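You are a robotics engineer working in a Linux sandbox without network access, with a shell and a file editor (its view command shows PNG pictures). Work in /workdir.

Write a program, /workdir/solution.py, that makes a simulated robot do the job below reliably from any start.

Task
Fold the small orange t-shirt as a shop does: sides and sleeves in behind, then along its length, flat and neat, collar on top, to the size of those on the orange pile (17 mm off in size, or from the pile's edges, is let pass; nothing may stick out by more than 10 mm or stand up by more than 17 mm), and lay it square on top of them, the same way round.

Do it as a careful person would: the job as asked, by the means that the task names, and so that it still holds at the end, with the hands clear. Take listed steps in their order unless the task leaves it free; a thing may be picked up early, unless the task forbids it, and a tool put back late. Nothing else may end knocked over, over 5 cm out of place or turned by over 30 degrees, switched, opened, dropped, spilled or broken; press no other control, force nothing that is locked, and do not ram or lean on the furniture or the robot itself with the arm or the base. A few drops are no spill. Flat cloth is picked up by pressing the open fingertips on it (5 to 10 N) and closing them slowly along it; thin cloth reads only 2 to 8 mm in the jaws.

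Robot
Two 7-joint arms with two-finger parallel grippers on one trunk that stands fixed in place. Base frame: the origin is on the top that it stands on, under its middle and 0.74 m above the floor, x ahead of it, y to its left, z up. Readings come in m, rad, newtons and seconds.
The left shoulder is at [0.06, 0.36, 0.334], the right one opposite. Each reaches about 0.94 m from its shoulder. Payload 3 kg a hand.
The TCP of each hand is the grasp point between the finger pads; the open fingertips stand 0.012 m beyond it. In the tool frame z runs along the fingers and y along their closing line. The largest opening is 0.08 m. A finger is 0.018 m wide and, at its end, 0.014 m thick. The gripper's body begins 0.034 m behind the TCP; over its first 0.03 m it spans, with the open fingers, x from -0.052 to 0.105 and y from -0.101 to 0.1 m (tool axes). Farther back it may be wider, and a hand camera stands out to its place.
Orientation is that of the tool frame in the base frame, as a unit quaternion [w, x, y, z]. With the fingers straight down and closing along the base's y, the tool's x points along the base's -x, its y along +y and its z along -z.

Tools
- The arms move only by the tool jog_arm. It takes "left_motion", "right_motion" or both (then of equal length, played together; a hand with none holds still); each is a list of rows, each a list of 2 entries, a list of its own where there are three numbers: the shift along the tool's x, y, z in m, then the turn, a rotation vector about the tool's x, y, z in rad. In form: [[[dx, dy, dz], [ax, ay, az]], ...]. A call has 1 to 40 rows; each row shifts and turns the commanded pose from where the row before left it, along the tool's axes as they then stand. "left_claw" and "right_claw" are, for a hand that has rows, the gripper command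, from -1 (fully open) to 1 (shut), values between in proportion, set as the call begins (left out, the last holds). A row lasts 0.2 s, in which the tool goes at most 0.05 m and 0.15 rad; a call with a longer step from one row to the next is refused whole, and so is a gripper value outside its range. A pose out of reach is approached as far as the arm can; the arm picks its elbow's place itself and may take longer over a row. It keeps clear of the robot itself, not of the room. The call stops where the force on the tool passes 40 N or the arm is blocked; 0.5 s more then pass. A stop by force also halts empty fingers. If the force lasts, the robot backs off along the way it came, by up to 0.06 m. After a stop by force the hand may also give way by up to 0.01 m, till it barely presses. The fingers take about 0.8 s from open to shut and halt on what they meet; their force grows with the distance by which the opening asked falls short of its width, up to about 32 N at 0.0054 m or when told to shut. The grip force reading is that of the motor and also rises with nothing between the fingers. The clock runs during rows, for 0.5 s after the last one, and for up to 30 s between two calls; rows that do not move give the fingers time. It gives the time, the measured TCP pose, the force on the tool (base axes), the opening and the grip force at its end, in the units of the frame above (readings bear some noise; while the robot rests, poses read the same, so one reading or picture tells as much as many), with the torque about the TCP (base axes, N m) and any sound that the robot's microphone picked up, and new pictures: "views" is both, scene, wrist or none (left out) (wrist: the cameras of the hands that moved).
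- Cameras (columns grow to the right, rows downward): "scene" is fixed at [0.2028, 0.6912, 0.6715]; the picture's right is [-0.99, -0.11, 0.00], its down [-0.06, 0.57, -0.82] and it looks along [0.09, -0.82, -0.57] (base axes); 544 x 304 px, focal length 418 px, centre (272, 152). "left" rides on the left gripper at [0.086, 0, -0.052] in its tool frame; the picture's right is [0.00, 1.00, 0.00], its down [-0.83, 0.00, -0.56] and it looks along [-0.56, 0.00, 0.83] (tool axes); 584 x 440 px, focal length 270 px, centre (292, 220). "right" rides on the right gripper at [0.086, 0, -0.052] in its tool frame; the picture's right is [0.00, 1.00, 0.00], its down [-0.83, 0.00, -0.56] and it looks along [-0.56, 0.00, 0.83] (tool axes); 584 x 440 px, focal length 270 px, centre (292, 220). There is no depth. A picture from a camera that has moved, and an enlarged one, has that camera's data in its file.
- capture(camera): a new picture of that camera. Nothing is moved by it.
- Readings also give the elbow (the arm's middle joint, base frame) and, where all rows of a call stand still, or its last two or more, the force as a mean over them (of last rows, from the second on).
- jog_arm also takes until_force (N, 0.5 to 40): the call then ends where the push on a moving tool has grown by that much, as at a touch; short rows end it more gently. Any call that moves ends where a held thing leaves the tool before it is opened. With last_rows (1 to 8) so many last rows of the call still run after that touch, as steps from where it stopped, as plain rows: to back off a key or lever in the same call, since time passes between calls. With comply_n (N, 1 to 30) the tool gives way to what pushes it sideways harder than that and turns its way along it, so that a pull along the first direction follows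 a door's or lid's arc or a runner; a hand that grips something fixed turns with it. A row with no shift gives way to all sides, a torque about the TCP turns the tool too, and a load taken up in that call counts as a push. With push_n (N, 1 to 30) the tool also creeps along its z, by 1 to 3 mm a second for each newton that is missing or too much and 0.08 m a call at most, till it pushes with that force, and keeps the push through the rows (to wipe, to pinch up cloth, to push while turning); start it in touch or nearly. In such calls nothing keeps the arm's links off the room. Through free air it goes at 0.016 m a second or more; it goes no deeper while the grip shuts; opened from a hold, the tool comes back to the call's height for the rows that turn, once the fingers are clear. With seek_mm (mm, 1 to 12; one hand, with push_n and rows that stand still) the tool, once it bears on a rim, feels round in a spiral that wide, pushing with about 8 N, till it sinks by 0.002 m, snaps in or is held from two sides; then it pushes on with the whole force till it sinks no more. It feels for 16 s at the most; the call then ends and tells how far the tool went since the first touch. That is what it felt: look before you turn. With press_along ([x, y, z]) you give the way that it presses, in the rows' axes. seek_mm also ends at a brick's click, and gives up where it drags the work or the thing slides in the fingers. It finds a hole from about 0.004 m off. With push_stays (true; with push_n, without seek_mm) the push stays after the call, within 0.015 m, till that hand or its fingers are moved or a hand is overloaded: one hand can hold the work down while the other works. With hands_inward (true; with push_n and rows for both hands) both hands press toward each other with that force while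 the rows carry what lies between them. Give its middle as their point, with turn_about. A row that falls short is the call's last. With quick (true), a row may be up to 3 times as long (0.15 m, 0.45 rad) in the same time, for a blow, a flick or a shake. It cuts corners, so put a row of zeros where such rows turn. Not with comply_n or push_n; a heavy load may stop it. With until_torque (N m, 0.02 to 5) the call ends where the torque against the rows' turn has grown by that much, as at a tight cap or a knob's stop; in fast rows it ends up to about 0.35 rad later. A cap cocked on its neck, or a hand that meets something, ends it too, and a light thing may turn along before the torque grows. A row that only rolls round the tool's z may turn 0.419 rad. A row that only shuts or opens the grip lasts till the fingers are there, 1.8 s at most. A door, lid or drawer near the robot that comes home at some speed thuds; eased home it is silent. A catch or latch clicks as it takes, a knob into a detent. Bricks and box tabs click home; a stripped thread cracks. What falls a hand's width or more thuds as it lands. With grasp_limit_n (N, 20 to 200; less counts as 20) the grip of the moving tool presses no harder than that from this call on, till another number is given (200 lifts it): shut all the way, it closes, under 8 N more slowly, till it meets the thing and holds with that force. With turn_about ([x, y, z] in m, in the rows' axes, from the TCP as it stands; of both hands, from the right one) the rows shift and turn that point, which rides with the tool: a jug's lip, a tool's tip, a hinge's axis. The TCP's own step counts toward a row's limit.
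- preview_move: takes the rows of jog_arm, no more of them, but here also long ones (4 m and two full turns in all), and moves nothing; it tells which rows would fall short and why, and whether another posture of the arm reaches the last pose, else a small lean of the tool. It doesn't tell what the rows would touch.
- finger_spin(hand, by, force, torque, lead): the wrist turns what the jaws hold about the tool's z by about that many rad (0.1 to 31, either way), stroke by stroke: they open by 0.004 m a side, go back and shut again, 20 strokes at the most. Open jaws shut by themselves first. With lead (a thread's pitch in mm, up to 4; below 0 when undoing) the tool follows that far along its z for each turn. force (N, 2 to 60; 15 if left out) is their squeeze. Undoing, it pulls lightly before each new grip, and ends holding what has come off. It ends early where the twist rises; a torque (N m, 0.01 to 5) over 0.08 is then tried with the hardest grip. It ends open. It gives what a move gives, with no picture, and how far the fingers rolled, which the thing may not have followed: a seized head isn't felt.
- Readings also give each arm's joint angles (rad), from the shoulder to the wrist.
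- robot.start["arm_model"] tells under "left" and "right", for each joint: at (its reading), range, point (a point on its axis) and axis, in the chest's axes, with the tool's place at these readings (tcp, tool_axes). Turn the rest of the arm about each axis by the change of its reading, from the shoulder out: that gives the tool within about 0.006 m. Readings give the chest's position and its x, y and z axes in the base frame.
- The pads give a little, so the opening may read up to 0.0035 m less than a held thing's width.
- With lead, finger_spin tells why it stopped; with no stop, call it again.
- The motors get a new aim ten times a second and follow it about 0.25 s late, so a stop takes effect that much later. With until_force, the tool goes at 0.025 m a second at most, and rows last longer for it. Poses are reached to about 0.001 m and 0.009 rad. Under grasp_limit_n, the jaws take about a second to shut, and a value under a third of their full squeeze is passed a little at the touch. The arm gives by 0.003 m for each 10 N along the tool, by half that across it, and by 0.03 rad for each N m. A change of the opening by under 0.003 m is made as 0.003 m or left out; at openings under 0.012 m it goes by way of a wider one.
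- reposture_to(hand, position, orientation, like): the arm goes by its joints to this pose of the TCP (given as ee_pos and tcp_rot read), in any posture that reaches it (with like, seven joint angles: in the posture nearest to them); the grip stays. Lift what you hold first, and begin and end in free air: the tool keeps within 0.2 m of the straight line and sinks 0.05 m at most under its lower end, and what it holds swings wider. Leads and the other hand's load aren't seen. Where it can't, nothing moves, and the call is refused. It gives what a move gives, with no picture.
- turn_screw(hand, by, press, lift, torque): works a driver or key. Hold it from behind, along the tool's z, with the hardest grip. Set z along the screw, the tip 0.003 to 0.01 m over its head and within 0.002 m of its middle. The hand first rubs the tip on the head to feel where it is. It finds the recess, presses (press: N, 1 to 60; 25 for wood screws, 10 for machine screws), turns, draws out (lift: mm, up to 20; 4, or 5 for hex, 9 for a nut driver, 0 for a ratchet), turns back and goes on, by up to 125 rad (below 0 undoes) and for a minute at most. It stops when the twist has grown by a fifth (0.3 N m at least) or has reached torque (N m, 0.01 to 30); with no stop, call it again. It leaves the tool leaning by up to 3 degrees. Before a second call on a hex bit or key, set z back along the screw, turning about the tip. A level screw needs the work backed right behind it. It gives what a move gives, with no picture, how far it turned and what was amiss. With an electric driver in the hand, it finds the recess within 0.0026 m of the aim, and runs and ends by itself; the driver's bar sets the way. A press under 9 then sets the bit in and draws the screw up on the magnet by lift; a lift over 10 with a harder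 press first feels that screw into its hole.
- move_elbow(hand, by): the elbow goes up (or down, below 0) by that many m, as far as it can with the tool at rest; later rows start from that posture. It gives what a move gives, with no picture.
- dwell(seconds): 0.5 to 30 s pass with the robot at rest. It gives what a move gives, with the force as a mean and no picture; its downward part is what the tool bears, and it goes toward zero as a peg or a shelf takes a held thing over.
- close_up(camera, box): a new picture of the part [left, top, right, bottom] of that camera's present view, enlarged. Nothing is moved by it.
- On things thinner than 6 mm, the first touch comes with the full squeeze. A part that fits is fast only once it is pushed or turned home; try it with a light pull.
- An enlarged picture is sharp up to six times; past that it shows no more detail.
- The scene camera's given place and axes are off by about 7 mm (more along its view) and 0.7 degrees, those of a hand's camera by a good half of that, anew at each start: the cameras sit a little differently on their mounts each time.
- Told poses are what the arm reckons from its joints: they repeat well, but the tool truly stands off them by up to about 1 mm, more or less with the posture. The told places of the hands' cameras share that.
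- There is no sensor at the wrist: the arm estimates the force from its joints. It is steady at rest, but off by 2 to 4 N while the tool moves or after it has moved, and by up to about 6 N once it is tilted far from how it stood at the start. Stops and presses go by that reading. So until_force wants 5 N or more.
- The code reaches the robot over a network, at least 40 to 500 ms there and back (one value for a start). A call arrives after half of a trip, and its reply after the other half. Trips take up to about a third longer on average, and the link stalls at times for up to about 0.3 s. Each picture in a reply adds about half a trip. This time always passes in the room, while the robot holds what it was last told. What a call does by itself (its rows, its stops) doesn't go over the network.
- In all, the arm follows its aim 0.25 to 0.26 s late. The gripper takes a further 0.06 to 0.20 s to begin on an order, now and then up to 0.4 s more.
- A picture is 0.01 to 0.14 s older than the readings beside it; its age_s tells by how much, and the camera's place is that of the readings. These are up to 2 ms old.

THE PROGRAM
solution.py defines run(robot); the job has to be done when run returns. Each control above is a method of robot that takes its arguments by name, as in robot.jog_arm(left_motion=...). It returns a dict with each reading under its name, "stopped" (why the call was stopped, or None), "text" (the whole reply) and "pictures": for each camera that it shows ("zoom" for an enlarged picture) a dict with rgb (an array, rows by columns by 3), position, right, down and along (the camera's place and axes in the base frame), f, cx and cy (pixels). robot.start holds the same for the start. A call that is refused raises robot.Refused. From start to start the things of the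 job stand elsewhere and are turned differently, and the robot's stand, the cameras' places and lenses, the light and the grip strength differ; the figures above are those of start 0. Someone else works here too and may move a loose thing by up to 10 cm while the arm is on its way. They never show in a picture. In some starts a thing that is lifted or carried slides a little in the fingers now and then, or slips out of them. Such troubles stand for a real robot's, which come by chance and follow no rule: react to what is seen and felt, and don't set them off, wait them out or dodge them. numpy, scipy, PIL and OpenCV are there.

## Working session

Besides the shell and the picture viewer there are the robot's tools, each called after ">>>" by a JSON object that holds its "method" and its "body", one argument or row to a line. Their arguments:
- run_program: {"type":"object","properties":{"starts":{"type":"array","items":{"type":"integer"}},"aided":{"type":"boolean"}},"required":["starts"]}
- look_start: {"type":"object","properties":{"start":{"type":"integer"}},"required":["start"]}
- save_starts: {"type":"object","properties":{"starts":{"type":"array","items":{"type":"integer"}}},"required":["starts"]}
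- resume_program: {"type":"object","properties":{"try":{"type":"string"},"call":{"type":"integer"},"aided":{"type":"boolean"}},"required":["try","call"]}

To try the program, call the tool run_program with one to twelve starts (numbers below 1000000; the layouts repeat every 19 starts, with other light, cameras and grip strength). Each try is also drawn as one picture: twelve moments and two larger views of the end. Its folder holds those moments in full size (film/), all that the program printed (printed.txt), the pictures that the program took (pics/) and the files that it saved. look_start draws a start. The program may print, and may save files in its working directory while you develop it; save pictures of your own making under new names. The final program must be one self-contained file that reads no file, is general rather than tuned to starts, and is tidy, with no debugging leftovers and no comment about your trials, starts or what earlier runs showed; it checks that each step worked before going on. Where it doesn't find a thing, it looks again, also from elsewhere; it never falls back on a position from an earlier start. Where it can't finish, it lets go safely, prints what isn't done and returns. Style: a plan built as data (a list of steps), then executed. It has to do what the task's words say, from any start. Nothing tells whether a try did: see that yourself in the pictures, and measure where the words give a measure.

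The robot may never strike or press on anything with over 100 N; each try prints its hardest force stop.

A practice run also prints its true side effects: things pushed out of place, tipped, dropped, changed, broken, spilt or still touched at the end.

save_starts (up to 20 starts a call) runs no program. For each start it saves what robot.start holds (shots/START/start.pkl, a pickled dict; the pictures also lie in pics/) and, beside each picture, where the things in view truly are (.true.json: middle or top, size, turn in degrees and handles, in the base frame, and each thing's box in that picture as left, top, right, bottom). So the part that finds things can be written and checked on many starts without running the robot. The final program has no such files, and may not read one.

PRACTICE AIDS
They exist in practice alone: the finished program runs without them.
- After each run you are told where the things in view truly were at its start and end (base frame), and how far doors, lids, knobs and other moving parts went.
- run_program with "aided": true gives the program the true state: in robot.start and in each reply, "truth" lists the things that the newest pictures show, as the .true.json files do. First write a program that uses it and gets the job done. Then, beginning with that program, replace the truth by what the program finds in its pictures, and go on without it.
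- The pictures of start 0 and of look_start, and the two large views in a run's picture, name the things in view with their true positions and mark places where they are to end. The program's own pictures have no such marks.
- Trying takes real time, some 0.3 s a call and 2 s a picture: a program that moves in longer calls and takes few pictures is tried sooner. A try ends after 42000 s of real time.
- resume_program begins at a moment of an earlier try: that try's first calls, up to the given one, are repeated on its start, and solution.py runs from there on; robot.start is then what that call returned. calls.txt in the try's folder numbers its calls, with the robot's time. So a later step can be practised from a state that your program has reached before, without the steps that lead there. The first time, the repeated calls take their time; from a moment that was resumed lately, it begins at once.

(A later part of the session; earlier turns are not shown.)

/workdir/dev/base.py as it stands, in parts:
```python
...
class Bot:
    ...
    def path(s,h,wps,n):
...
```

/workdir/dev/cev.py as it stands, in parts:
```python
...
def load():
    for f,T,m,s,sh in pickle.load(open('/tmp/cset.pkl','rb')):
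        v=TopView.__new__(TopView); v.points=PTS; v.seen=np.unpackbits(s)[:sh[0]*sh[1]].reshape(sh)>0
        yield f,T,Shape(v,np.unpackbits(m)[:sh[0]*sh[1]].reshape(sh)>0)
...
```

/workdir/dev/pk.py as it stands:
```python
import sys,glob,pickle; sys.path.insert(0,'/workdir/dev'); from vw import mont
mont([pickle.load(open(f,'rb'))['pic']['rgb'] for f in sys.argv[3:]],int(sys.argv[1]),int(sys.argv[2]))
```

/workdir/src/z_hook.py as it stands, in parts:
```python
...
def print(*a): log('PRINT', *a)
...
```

View /tmp/v.png

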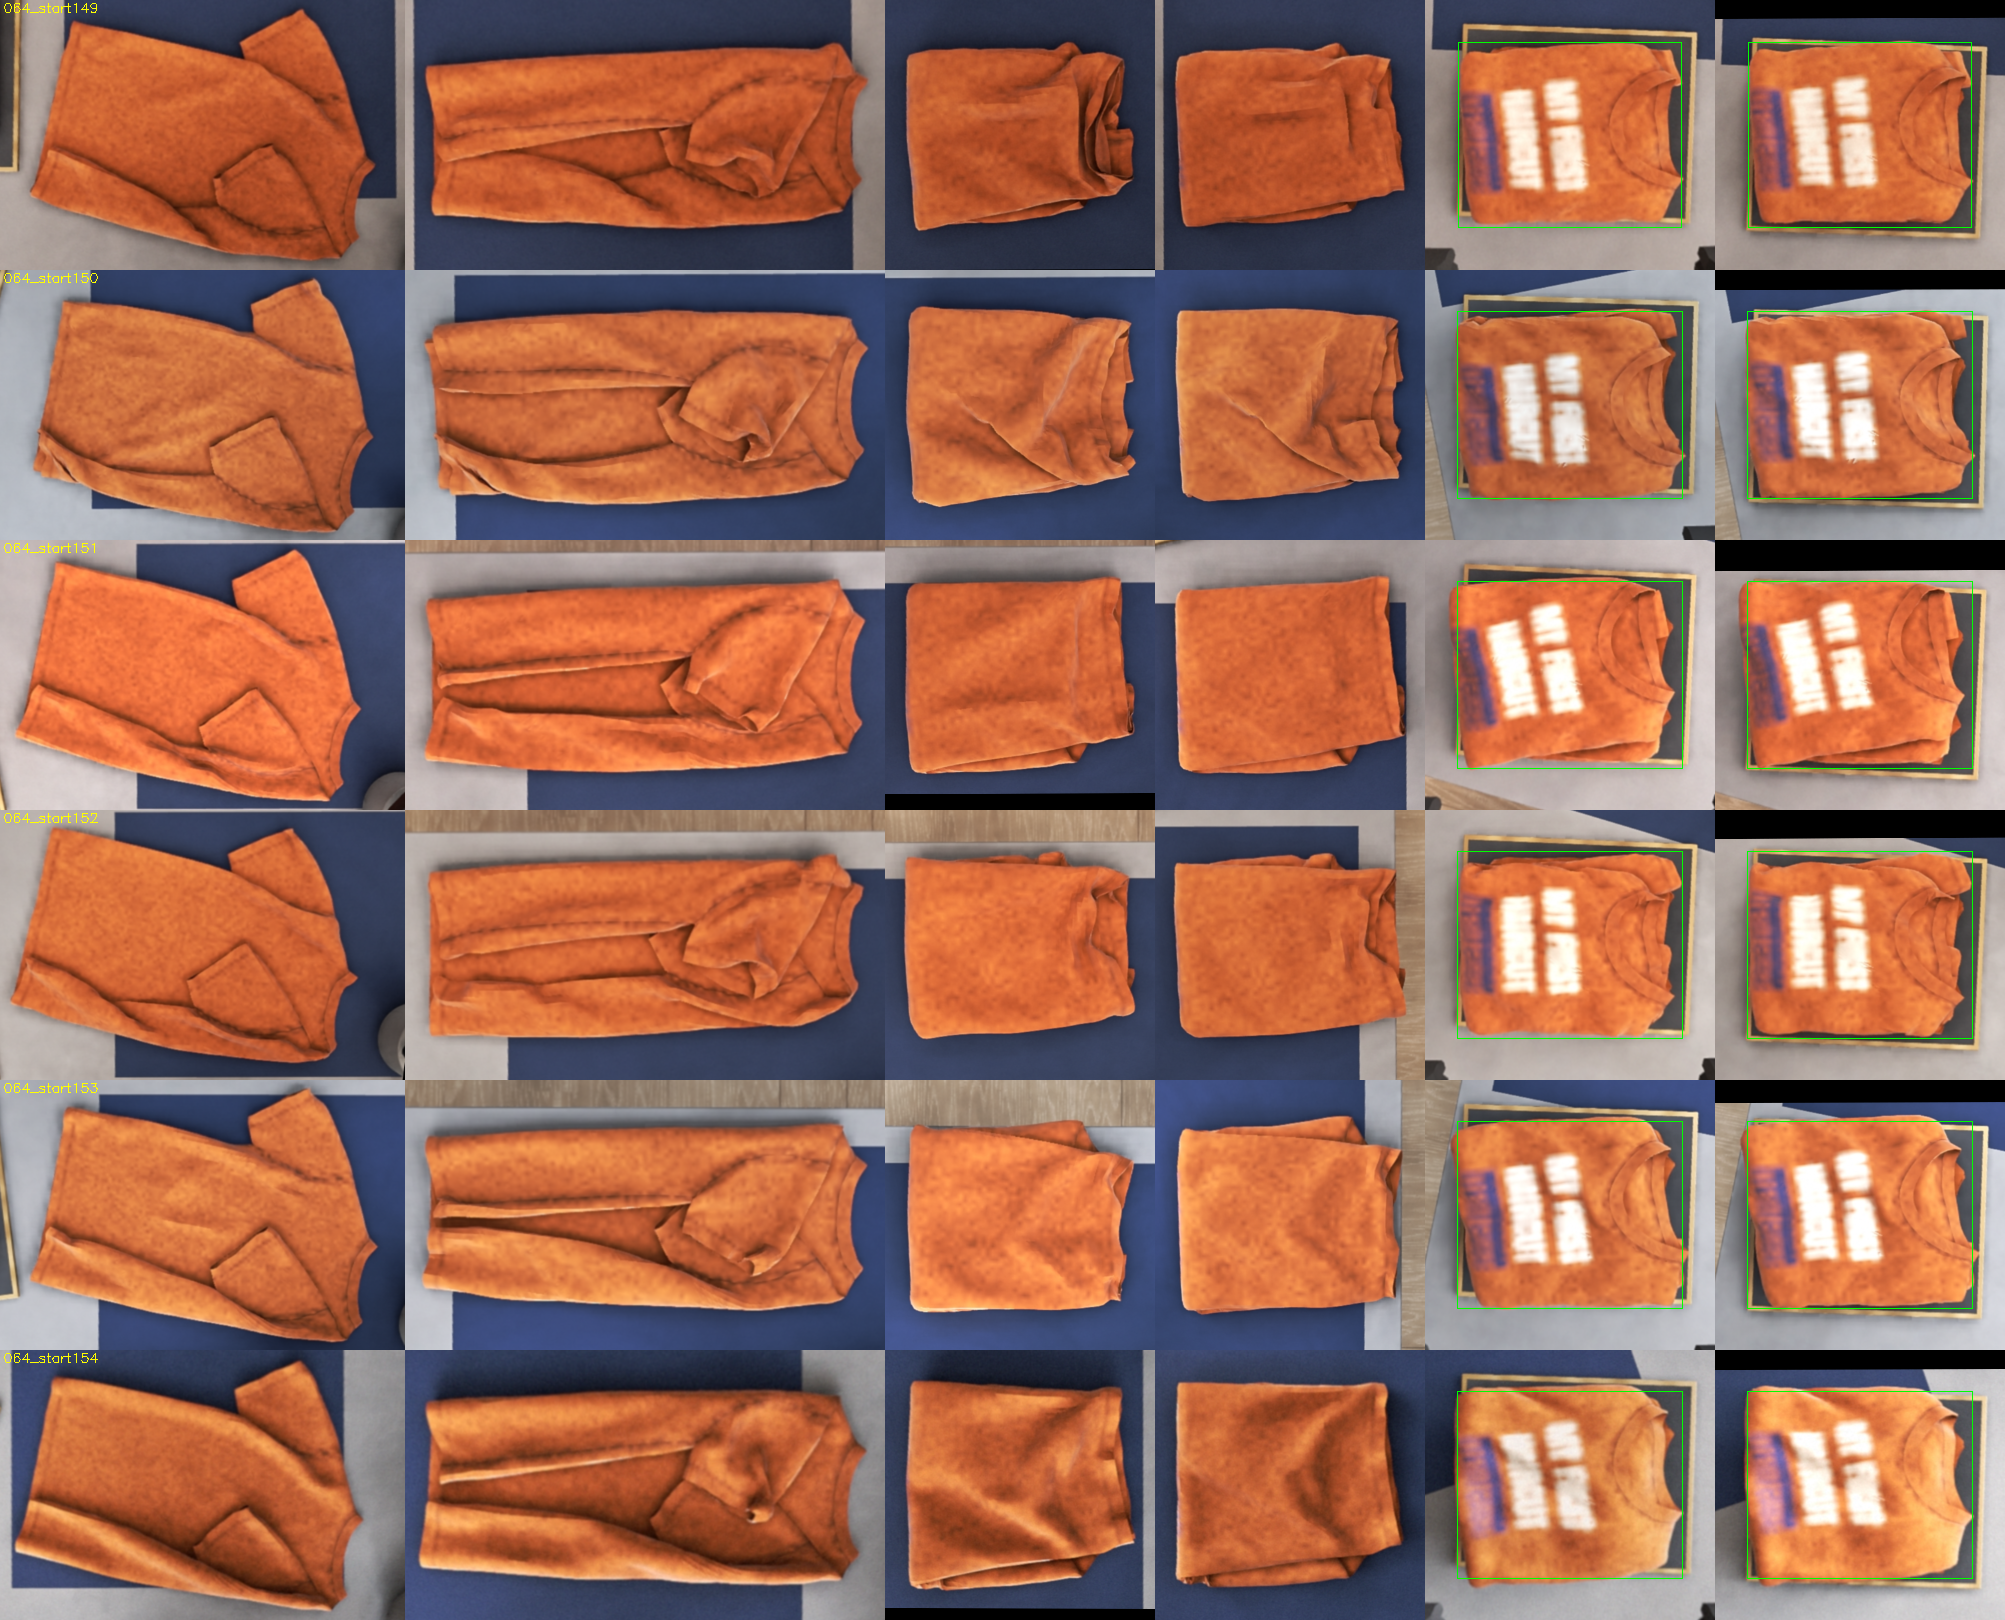

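```bash
cd /workdir && ls runs/064_start145/film; python3 - <<'E'
import cv2,glob,numpy as np
rows=[]
for r in ('145','143'):
    fs=sorted(glob.glob(f'runs/064_start{r}/pics/*_zoom.png'))[-4:]
    print(fs)
    ims=[cv2.imread(f) for f in fs]
    ims=[cv2.resize(i,(int(i.shape[1]*400/i.shape[0]),400)) for i in ims]
    rows.append(np.hstack(ims))
w=min(r.shape[1] for r in rows)
cv2.imwrite('/tmp/v.png',np.vstack([r[:,:w] for r in rows]))
E
```

```text
00_0s.png
01_26s.png
02_50s.png
03_76s.png
04_104s.png
05_134s.png
06_159s.png
07_202s.png
08_256s.png
09_326s.png
10_408s.png
11_500s.png
['runs/064_start145/pics/260_zoom.png', 'runs/064_start145/pics/263_zoom.png', 'runs/064_start145/pics/272_zoom.png', 'runs/064_start145/pics/274_zoom.png']
['runs/064_start143/pics/227_zoom.png', 'runs/064_start143/pics/229_zoom.png', 'runs/064_start143/pics/237_zoom.png', 'runs/064_start143/pics/239_zoom.png']
```

View /tmp/v.png

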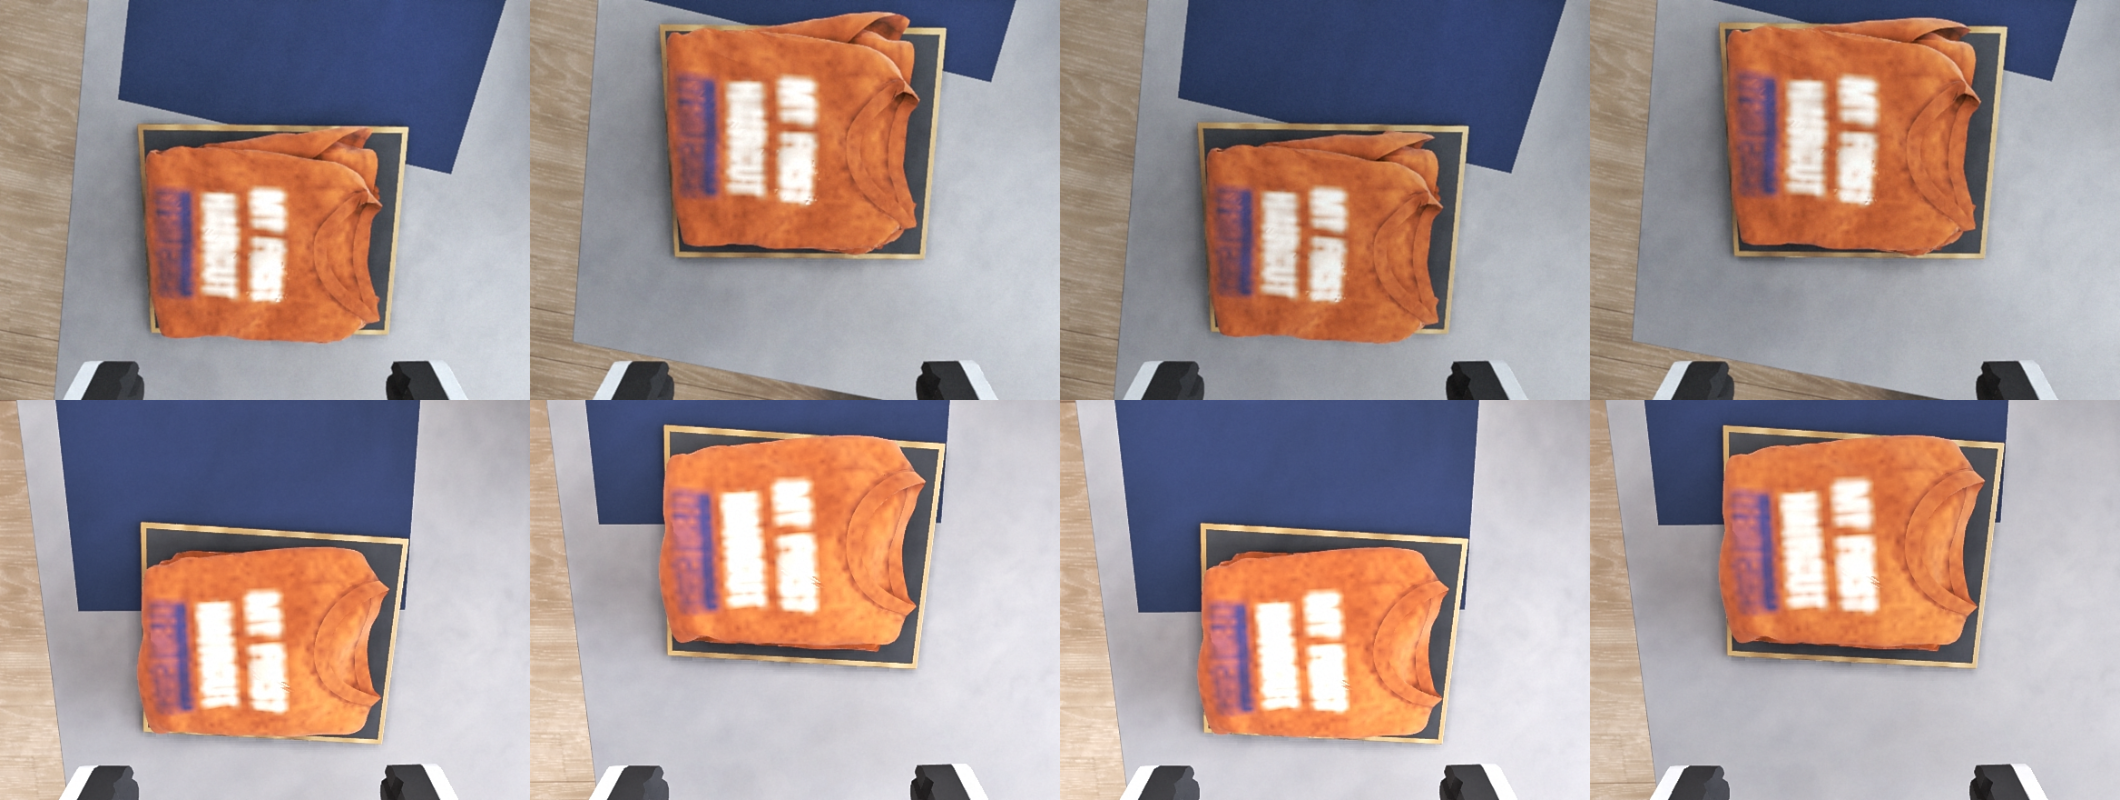

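View /workdir/runs/064_start145/film.png

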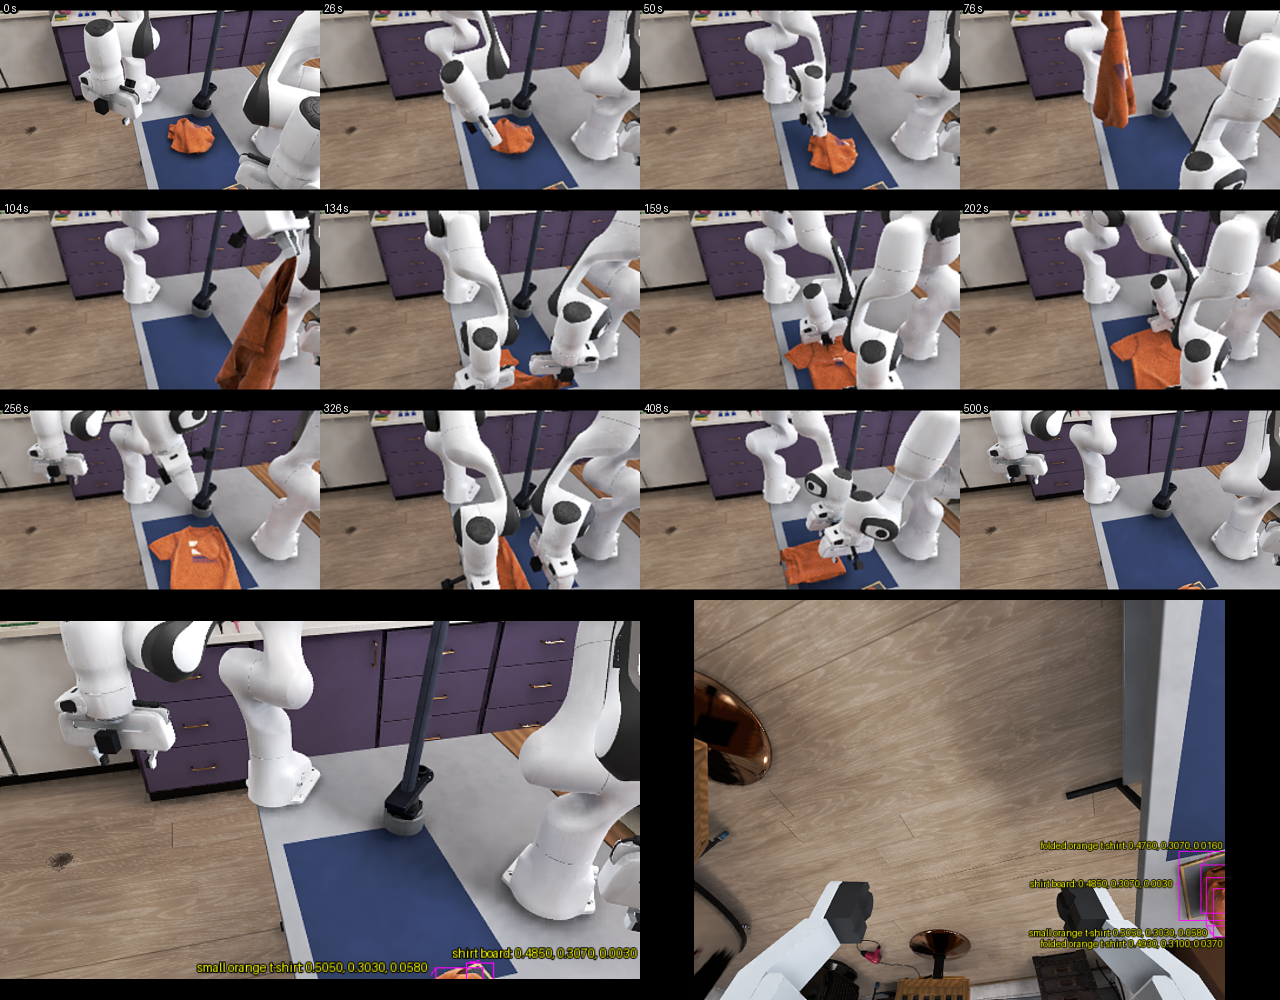

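```bash
cd /workdir && grep -n -i -B8 -A4 "block" runs/064_start153/calls.txt | cut -c1-260 | head -40; sed -n 1,5p runs/064_start153/calls.txt | cut -c1-200; python3 - <<'E'
import cv2,glob,numpy as np,os
fs=sorted(glob.glob('runs/064_start147/pics/*_zoom.png'))[6:]
print(len(fs))
ims=[]
for f in fs[:70]:
    i=cv2.imread(f); s=min(200/i.shape[1],170/i.shape[0]); i=cv2.resize(i,None,fx=s,fy=s,interpolation=cv2.INTER_AREA); o=np.zeros((170,200,3),np.uint8); o[:i.shape[0],:i.shape[1]]=i[:170,:200]
    cv2.putText(o,os.path.basename(f)[:3],(2,12),0,0.45,(0,255,255)); ims.append(o)
while len(ims)%10: ims.append(ims[0]*0)
cv2.imwrite('/tmp/v.png',np.vstack([np.hstack(ims[k:k+10]) for k in range(0,len(ims),10)]))
E
```

```text
1 1.4 s jog_arm
2 3.9 s reposture_to
3 6.3 s reposture_to
4 6.6 s close_up
5 9.3 s reposture_to
79
```

View /tmp/v.png

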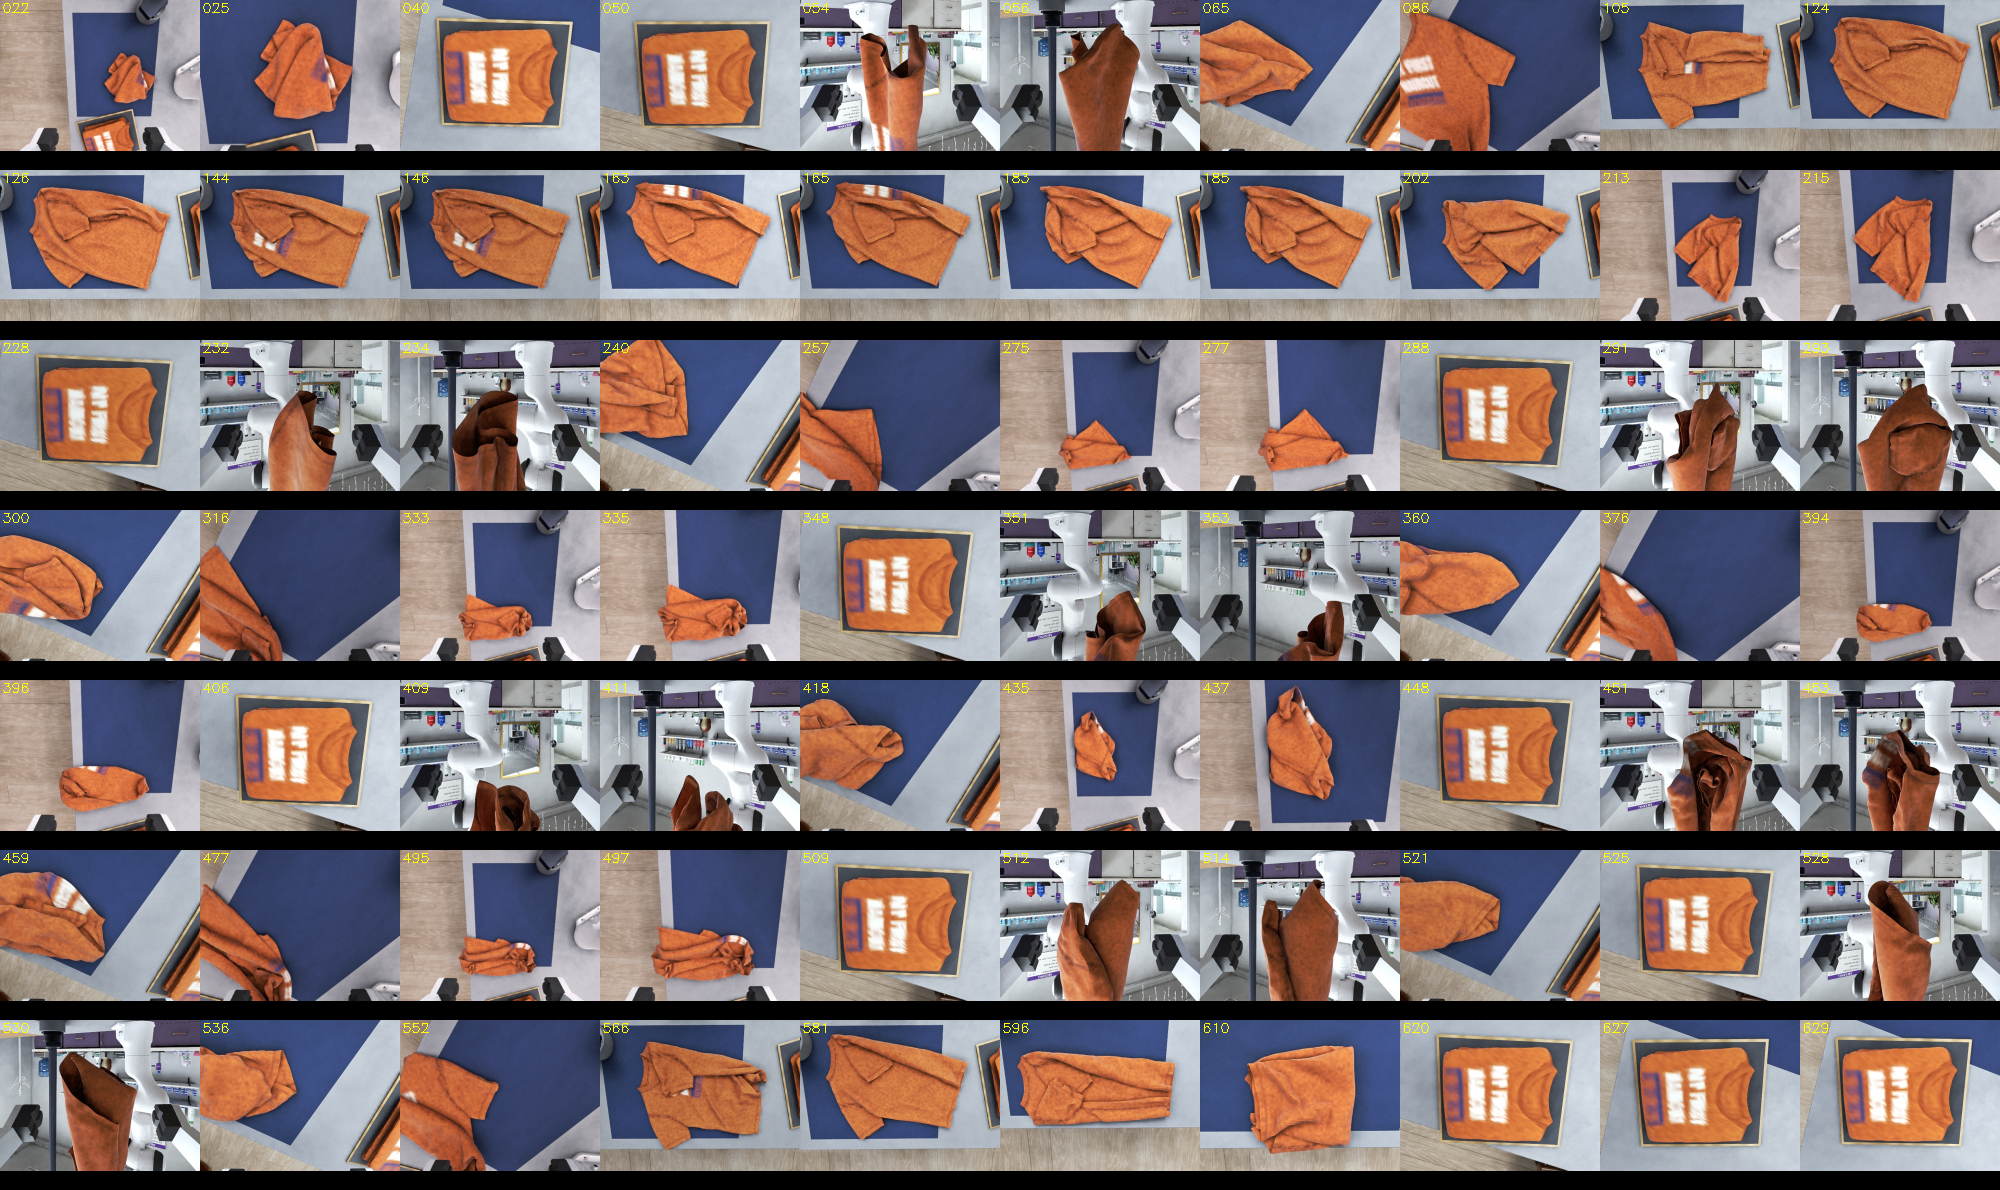

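```bash
cd /workdir && cat > dev/f3.py <<'E'
import cv2,glob,numpy as np,os,sys
fs=sorted(glob.glob(sys.argv[1]+'/pics/*_zoom.png'))[6:]
ims=[]
for f in fs[:70]:
    i=cv2.imread(f); s=min(200/i.shape[1],170/i.shape[0]); i=cv2.resize(i,None,fx=s,fy=s,interpolation=cv2.INTER_AREA); o=np.zeros((170,200,3),np.uint8); o[:i.shape[0],:i.shape[1]]=i[:170,:200]
    cv2.putText(o,os.path.basename(f)[:3],(2,12),0,0.45,(0,255,255)); ims.append(o)
while len(ims)%10: ims.append(ims[0]*0)
cv2.imwrite('/tmp/v.png',np.vstack([np.hstack(ims[k:k+10]) for k in range(0,len(ims),10)]))
E
python3 dev/f3.py runs/064_start153; sed -n 95,150p runs/064_start153/calls.txt | tr '\n' ';'; cat dev/f2.py
```

```text
95 205.5 s reposture_to;96 206.7 s jog_arm;97 208.0 s jog_arm;98 209.2 s jog_arm;99 212.4 s jog_arm;100 217.7 s jog_arm;101 219.3 s jog_arm;102 220.5 s jog_arm;103 221.8 s jog_arm;104 223.5 s jog_arm;105 226.4 s reposture_to;106 229.3 s reposture_to;107 229.5 s close_up;108 232.2 s reposture_to;109 235.8 s reposture_to;110 237.0 s jog_arm;111 238.3 s jog_arm;112 239.5 s jog_arm;113 241.4 s jog_arm;114 242.8 s jog_arm;115 243.7 s jog_arm;116 245.3 s jog_arm;117 246.8 s jog_arm;118 248.4 s jog_arm;119 250.9 s reposture_to;120 254.3 s jog_arm;121 255.8 s jog_arm;122 256.8 s jog_arm;123 258.2 s jog_arm;124 260.1 s jog_arm;125 261.0 s jog_arm;126 262.2 s jog_arm;127 263.1 s jog_arm;128 264.1 s jog_arm;129 266.8 s reposture_to;130 270.2 s reposture_to;131 270.4 s close_up;132 272.4 s reposture_to;133 272.7 s close_up;134 275.3 s reposture_to;135 276.9 s jog_arm;136 278.3 s jog_arm;137 279.5 s jog_arm;138 280.8 s jog_arm;139 281.9 s jog_arm;140 283.7 s jog_arm;141 285.3 s jog_arm;142 288.1 s reposture_to;143 290.3 s reposture_to;144 293.0 s reposture_to;145 293.2 s close_up;146 296.0 s reposture_to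;147 300.2 s reposture_to;148 300.5 s close_up;149 303.3 s reposture_to;150 303.6 s close_up;# states.txt for a run of the final build (fold_hem_up and check_pile)
import sys; sys.path.insert(0,'/workdir/dev'); from f1 import *
MOUNT=np.array([[0,1,0],[-0.8265,0,-0.563],[-0.563,0,0.8265]]).T
def rot(P): return P.basis@np.linalg.inv(MOUNT)
def enc(v):
    if isinstance(v, Picture): return None
    if isinstance(v, Frame): return ('Frame', v.origin.tolist(), float(v.angle))
    if isinstance(v, tuple) and hasattr(v, '_fields'): return (type(v).__name__,) + tuple(enc(x) for x in v)
    return v.tolist() if isinstance(v, (np.ndarray, np.generic)) else v
for run in sys.argv[1:]:
    run=run.split('/')[-1]; fs,Ps,kinds=parse(run)
    calls=[int(l.split()[0]) for l in open(f'runs/{run}/calls.txt') if 'close_up' in l]; assert len(calls)==len(Ps)
    job=Job.__new__(Job); _,job.table_edge,end=find_mat(Ps[0]); job.choose_sites(end)
    cam={}
    for h,(a,b) in zip(HANDS,(Ps[1:3],Ps[3:5])): cam[h]=np.linalg.lstsq((rot(a)-rot(b))[:2],shift_between(a,b),rcond=None)[0]
    idx=[i for i,k in enumerate(kinds) if k=='pile']
    def fixed(i):
        P=load(fs[i]); P.position+=rot(P)@cam[LEFT]; return P
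    P=fixed(idx[0]); p0=find_pile(P); scale=PILE_SIDES/(p0.length+p0.width); cam[LEFT]=cam[LEFT]+rot(P).T@UP*(scale-1)*(P.position[2]-PILE_RIM)
    p0=find_pile(fixed(idx[0])); out=[]
    for step,kind,back in (('fold_hem_up','strip',3),('check_pile','laid',2)):
        i=kinds.index(kind); pile=find_pile(fixed(max(j for j in idx if j<i)),p0.frame.angle)
        st=dict(table_edge=job.table_edge,clear_to=job.clear_to,site=enc(job.site),strip_site=enc(job.strip_site),pile=enc(pile),pushed=float((pile.frame.origin-p0.frame.origin)@p0.frame.across),holding=[],cam={h:e.tolist() for h,e in cam.items()})
        if step=='check_pile': st.update(on_pile=True,packet=enc(Frame(point(0.28,-0.12),270)))
        out.append(f'{calls[i]-back} {step} {st}')
    open(f'runs/{run}/states.txt','w').write('\n'.join(out)+'\n'); print(run,[o.split()[:2] for o in out],cam)
```

View /tmp/v.png

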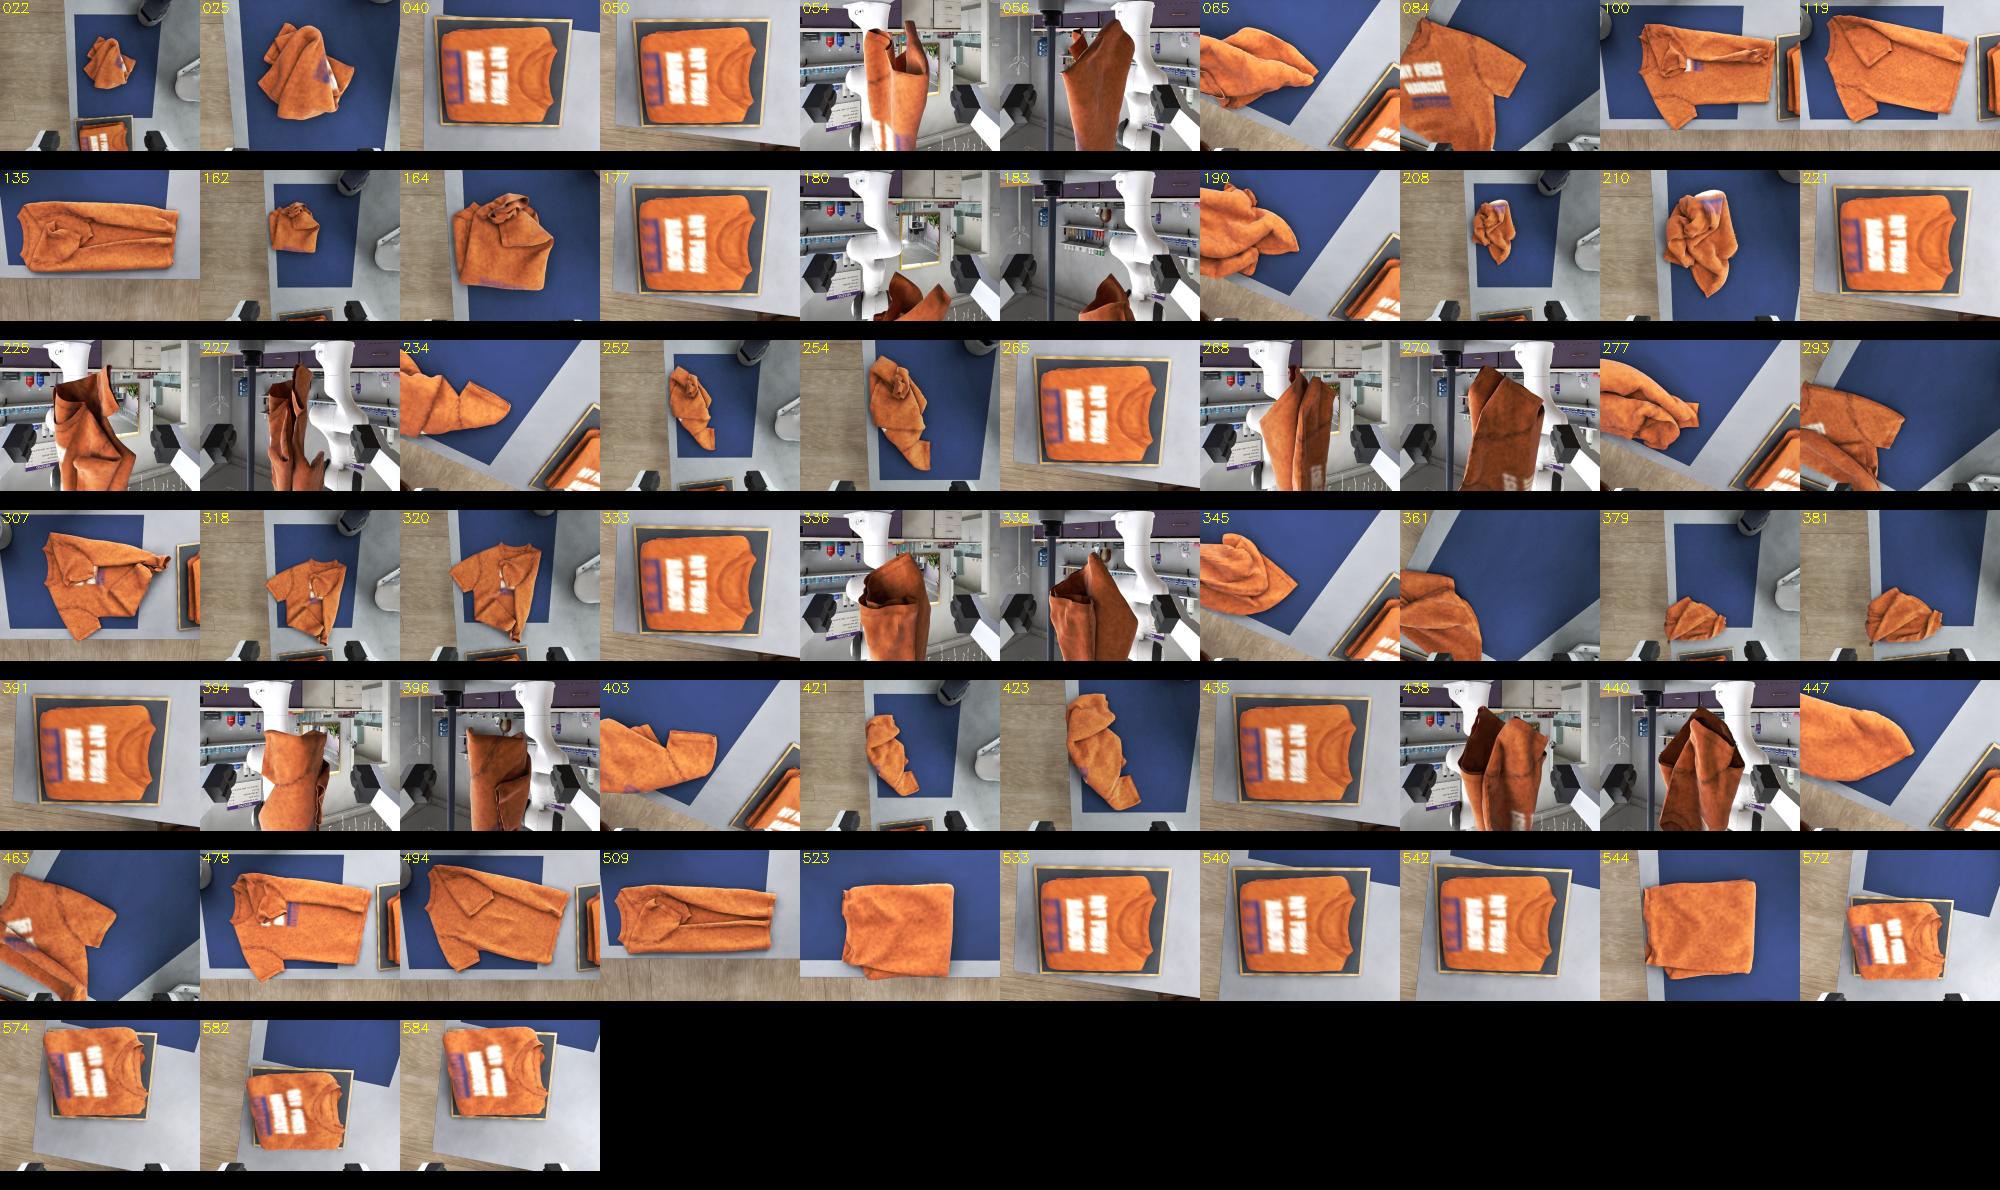

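```bash
cd /workdir && python3 - <<'E'
import glob,re,numpy as np
D=[]
for f in sorted(glob.glob('runs/0[56]*/log.txt')):
    top=None; row=[]
    for l in open(f):
        if l.startswith('   pic') and 'check_pile' in l:
            m=re.search(r'top ([\d.]+)',l); top=float(m[1]) if m else None
        elif l.startswith('   laid') and top:
            s=float(re.search(r'\] ([\d.]+) up',l)[1]); row.append((s,top)); D.append((s,top))
    if row and f[5:8]>='057': print(f[5:17],row)
D=np.array(D); d=D[:,0]-D[:,1]; ok=(D[:,1]<0.1); print(len(D),np.median(d[ok]),d[ok].std())
E
python3 - <<'E'
import json,glob
f=sorted(glob.glob('/workdir/shots/*/pics/*.true.json')+glob.glob('/workdir/shots/*/*.true.json'))
print(len(f))
import pickle
p=pickle.load(open('/workdir/runs/062_start142/38_check_pile.pkl','rb')); print(json.dumps(p['truth'],indent=0)[:2500].replace('\n',' '))
E
```

```text
057_start100 [(0.086, 0.083), (0.084, 0.083), (0.083, 0.08)]
057_start101 [(0.082, 0.08), (0.08, 0.08)]
057_start103 [(0.081, 0.082), (0.077, 0.082)]
057_start104 [(0.081, 0.078), (0.08, 0.078), (0.08, 0.078)]
057_start105 [(0.084, 0.083), (0.08, 0.079)]
057_start106 [(0.099, 0.082), (0.086, 0.082), (0.091, 0.081)]
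057_start96/ [(0.082, 0.082), (0.08, 0.082)]
057_start97/ [(0.08, 0.079), (0.082, 0.079), (0.081, 0.079)]
057_start98/ [(0.082, 0.082), (0.08, 0.08)]
057_start99/ [(0.084, 0.085), (0.087, 0.085), (0.085, 0.085)]
058_start100 [(0.084, 0.085), (0.084, 0.084), (0.083, 0.083)]
058_start102 [(0.085, 0.084), (0.082, 0.081), (0.08, 0.08)]
058_start104 [(0.086, 0.081), (0.083, 0.08), (0.081, 0.078)]
058_start107 [(0.09, 0.089), (0.091, 0.089), (0.086, 0.087)]
058_start108 [(0.077, 0.076), (0.078, 0.076), (0.077, 0.076)]
058_start109 [(0.088, 0.089), (0.084, 0.086), (0.085, 0.086)]
058_start111 [(0.085, 0.08), (0.082, 0.079), (0.082, 0.078)]
058_start112 [(0.083, 0.078), (0.08, 0.078)]
058_start113 [(0.087, 0.085), (0.087, 0.085), (0.086, 0.085)]
058_start95/ [(0.083, 0.08), (0.084, 0.08), (0.08, 0.078)]
058_start99/ [(0.086, 0.083), (0.081, 0.081)]
062_start126 [(0.077, 0.077), (0.077, 0.077)]
062_start127 [(0.084, 0.081), (0.087, 0.081), (0.081, 0.079), (0.081, 0.079)]
062_start128 [(0.081, 0.081), (0.081, 0.081), (0.079, 0.079)]
062_start129 [(0.089, 0.087), (0.084, 0.084), (0.084, 0.083), (0.083, 0.083)]
062_start130 [(0.083, 0.08), (0.079, 0.082), (0.079, 0.082), (0.08, 0.082)]
062_start131 [(0.08, 0.079), (0.08, 0.079), (0.077, 0.079)]
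062_start132 [(0.088, 0.088), (0.087, 0.085), (0.086, 0.086), (0.083, 0.083)]
062_start133 [(0.081, 0.081), (0.078, 0.078), (0.078, 0.078), (0.079, 0.079)]
062_start135 [(0.078, 0.077)]
062_start136 [(0.081, 0.081), (0.08, 0.079)]
062_start138 [(0.082, 0.084), (0.079, 0.08)]
062_start142 [(0.088, 0.083), (0.084, 0.085), (0.082, 0.085), (0.082, 0.082)]
131 0.000999999999999987 0.0036317591139015093
57
[ { "name": "small orange t-shirt", "centre": [ 0.587, 0.265, 0.06 ], "corners": [ [ 0.668, 0.157, 0.061 ], [ 0.679, 0.328, 0.054 ], [ 0.504, 0.377, 0.067 ], [ 0.468, 0.192, 0.046 ] ], "top_z": 0.082, "own_corners": [ [ 0.466, 0.199, 0.054 ], [ 0.502, 0.353, 0.051 ], [ 0.521, 0.278, 0.062 ], [ 0.59, 0.313, 0.069 ] ], "lies_open": 0.28, "neck": [ 0.478, 0.265, 0.053 ] }, { "name": "folded orange t-shirt", "centre": [ 0.583, 0.256, 0.037 ], "size": [ 0.189, 0.229, 0.021 ], "yaw": 78.0, "tilt": 0, "foot_top_z": [ 0.027, 0.048 ] }, { "name": "folded orange t-shirt", "centre": [ 0.575, 0.258, 0.016 ], "size": [ 0.189, 0.229, 0.021 ], "yaw": 75.0, "tilt": 0, "foot_top_z": [ 0.004, 0.028 ] }, { "name": "shirt board", "centre": [ 0.575, 0.255, 0.003 ], "size": [ 0.23, 0.28, 0.006 ], "yaw": 76.0, "tilt": 0, "foot_top_z": [ 0.0, 0.006 ] } ]
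```

```bash
cd /workdir && L=""; for r in 057_start100 057_start104 058_start112 062_start130 062_start133 062_start142 058_start108 062_start131; do f=($(ls runs/$r/*check_pile.pkl)); n=${#f[@]}; L="$L ${f[0]} ${f[$((n-2))]} ${f[$((n-1))]}"; grep "   laid" runs/$r/log.txt | cut -c1-70 | sed "s/^/$r/"; done; python3 dev/pk.py 6 330 $L
```

```text
057_start100   laid [ 0.005 -0.009] [ 0.072  0.015 -0.021 -0.001] summit [-0.014  
057_start100   laid [ 0.004 -0.009] [ 0.058  0.005 -0.013 -0.   ] summit [-0.028  
057_start100   laid [ 0.004 -0.009] [ 0.058  0.004 -0.018  0.   ] summit [0.012 0.
057_start104   laid [ 0.013 -0.01 ] [0.038 0.019 0.045 0.003] summit [-0.038  0.02
057_start104   laid [ 0.012 -0.009] [0.036 0.009 0.055 0.007] summit [-0.038  0.02
057_start104   laid [ 0.012 -0.009] [0.018 0.006 0.061 0.009] summit [-0.04   0.02
058_start112   laid [-0.002 -0.001] [0.06  0.02  0.025 0.001] summit [-0.076  0.02
058_start112   laid [-0.002 -0.001] [0.019 0.007 0.042 0.004] summit [-0.03   0.03
062_start130   laid [ 0.001 -0.003] [-0.031  0.014  0.047  0.008] summit [-0.036 -
062_start130   laid [ 0.003 -0.002] [-0.009  0.01   0.015  0.006] summit [-0.06  -
062_start130   laid [ 0.004 -0.002] [-0.015  0.007  0.014  0.006] summit [-0.07  -
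062_start130   laid [ 0.003 -0.002] [-0.005  0.007  0.015  0.006] summit [ 0.042 -
062_start133   laid [0.    0.005] [0.011 0.004 0.036 0.015] summit [-0.084  0.036]
062_start133   laid [0.001 0.004] [0.023 0.007 0.024 0.01 ] summit [-0.04  0.05] 0
062_start133   laid [0.001 0.003] [0.031 0.009 0.019 0.008] summit [-0.048  0.046]
062_start133   laid [0.001 0.002] [0.041 0.009 0.017 0.008] summit [-0.052  0.046]
062_start142   laid [-0.002 -0.003] [0.058 0.014 0.074 0.017] summit [-0.056  0.03
062_start142   laid [-0.001 -0.001] [0.055 0.016 0.074 0.011] summit [-0.016  0.05
062_start142   laid [ 0.001 -0.002] [0.052 0.015 0.048 0.01 ] summit [0.05  0.066]
062_start142   laid [ 0.    -0.003] [0.054 0.017 0.06  0.013] summit [-0.036  0.05
058_start108   laid [-0.002  0.002] [ 0.015 -0.002  0.059  0.013] summit [ 0.052 -
058_start108   laid [-0.001  0.002] [0.022 0.    0.057 0.011] summit [0.044 0.002]
058_start108   laid [-0.001  0.002] [0.024 0.    0.054 0.011] summit [0.038 0.018]
062_start131   laid [ 0.005 -0.001] [0.002 0.002 0.053 0.012] summit [-0.084  0.01
062_start131   laid [ 0.008 -0.002] [0.004 0.004 0.054 0.007] summit [0.044 0.034]
062_start131   laid [ 0.008 -0.003] [0.002 0.004 0.055 0.007] summit [0.018 0.04 ]
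```

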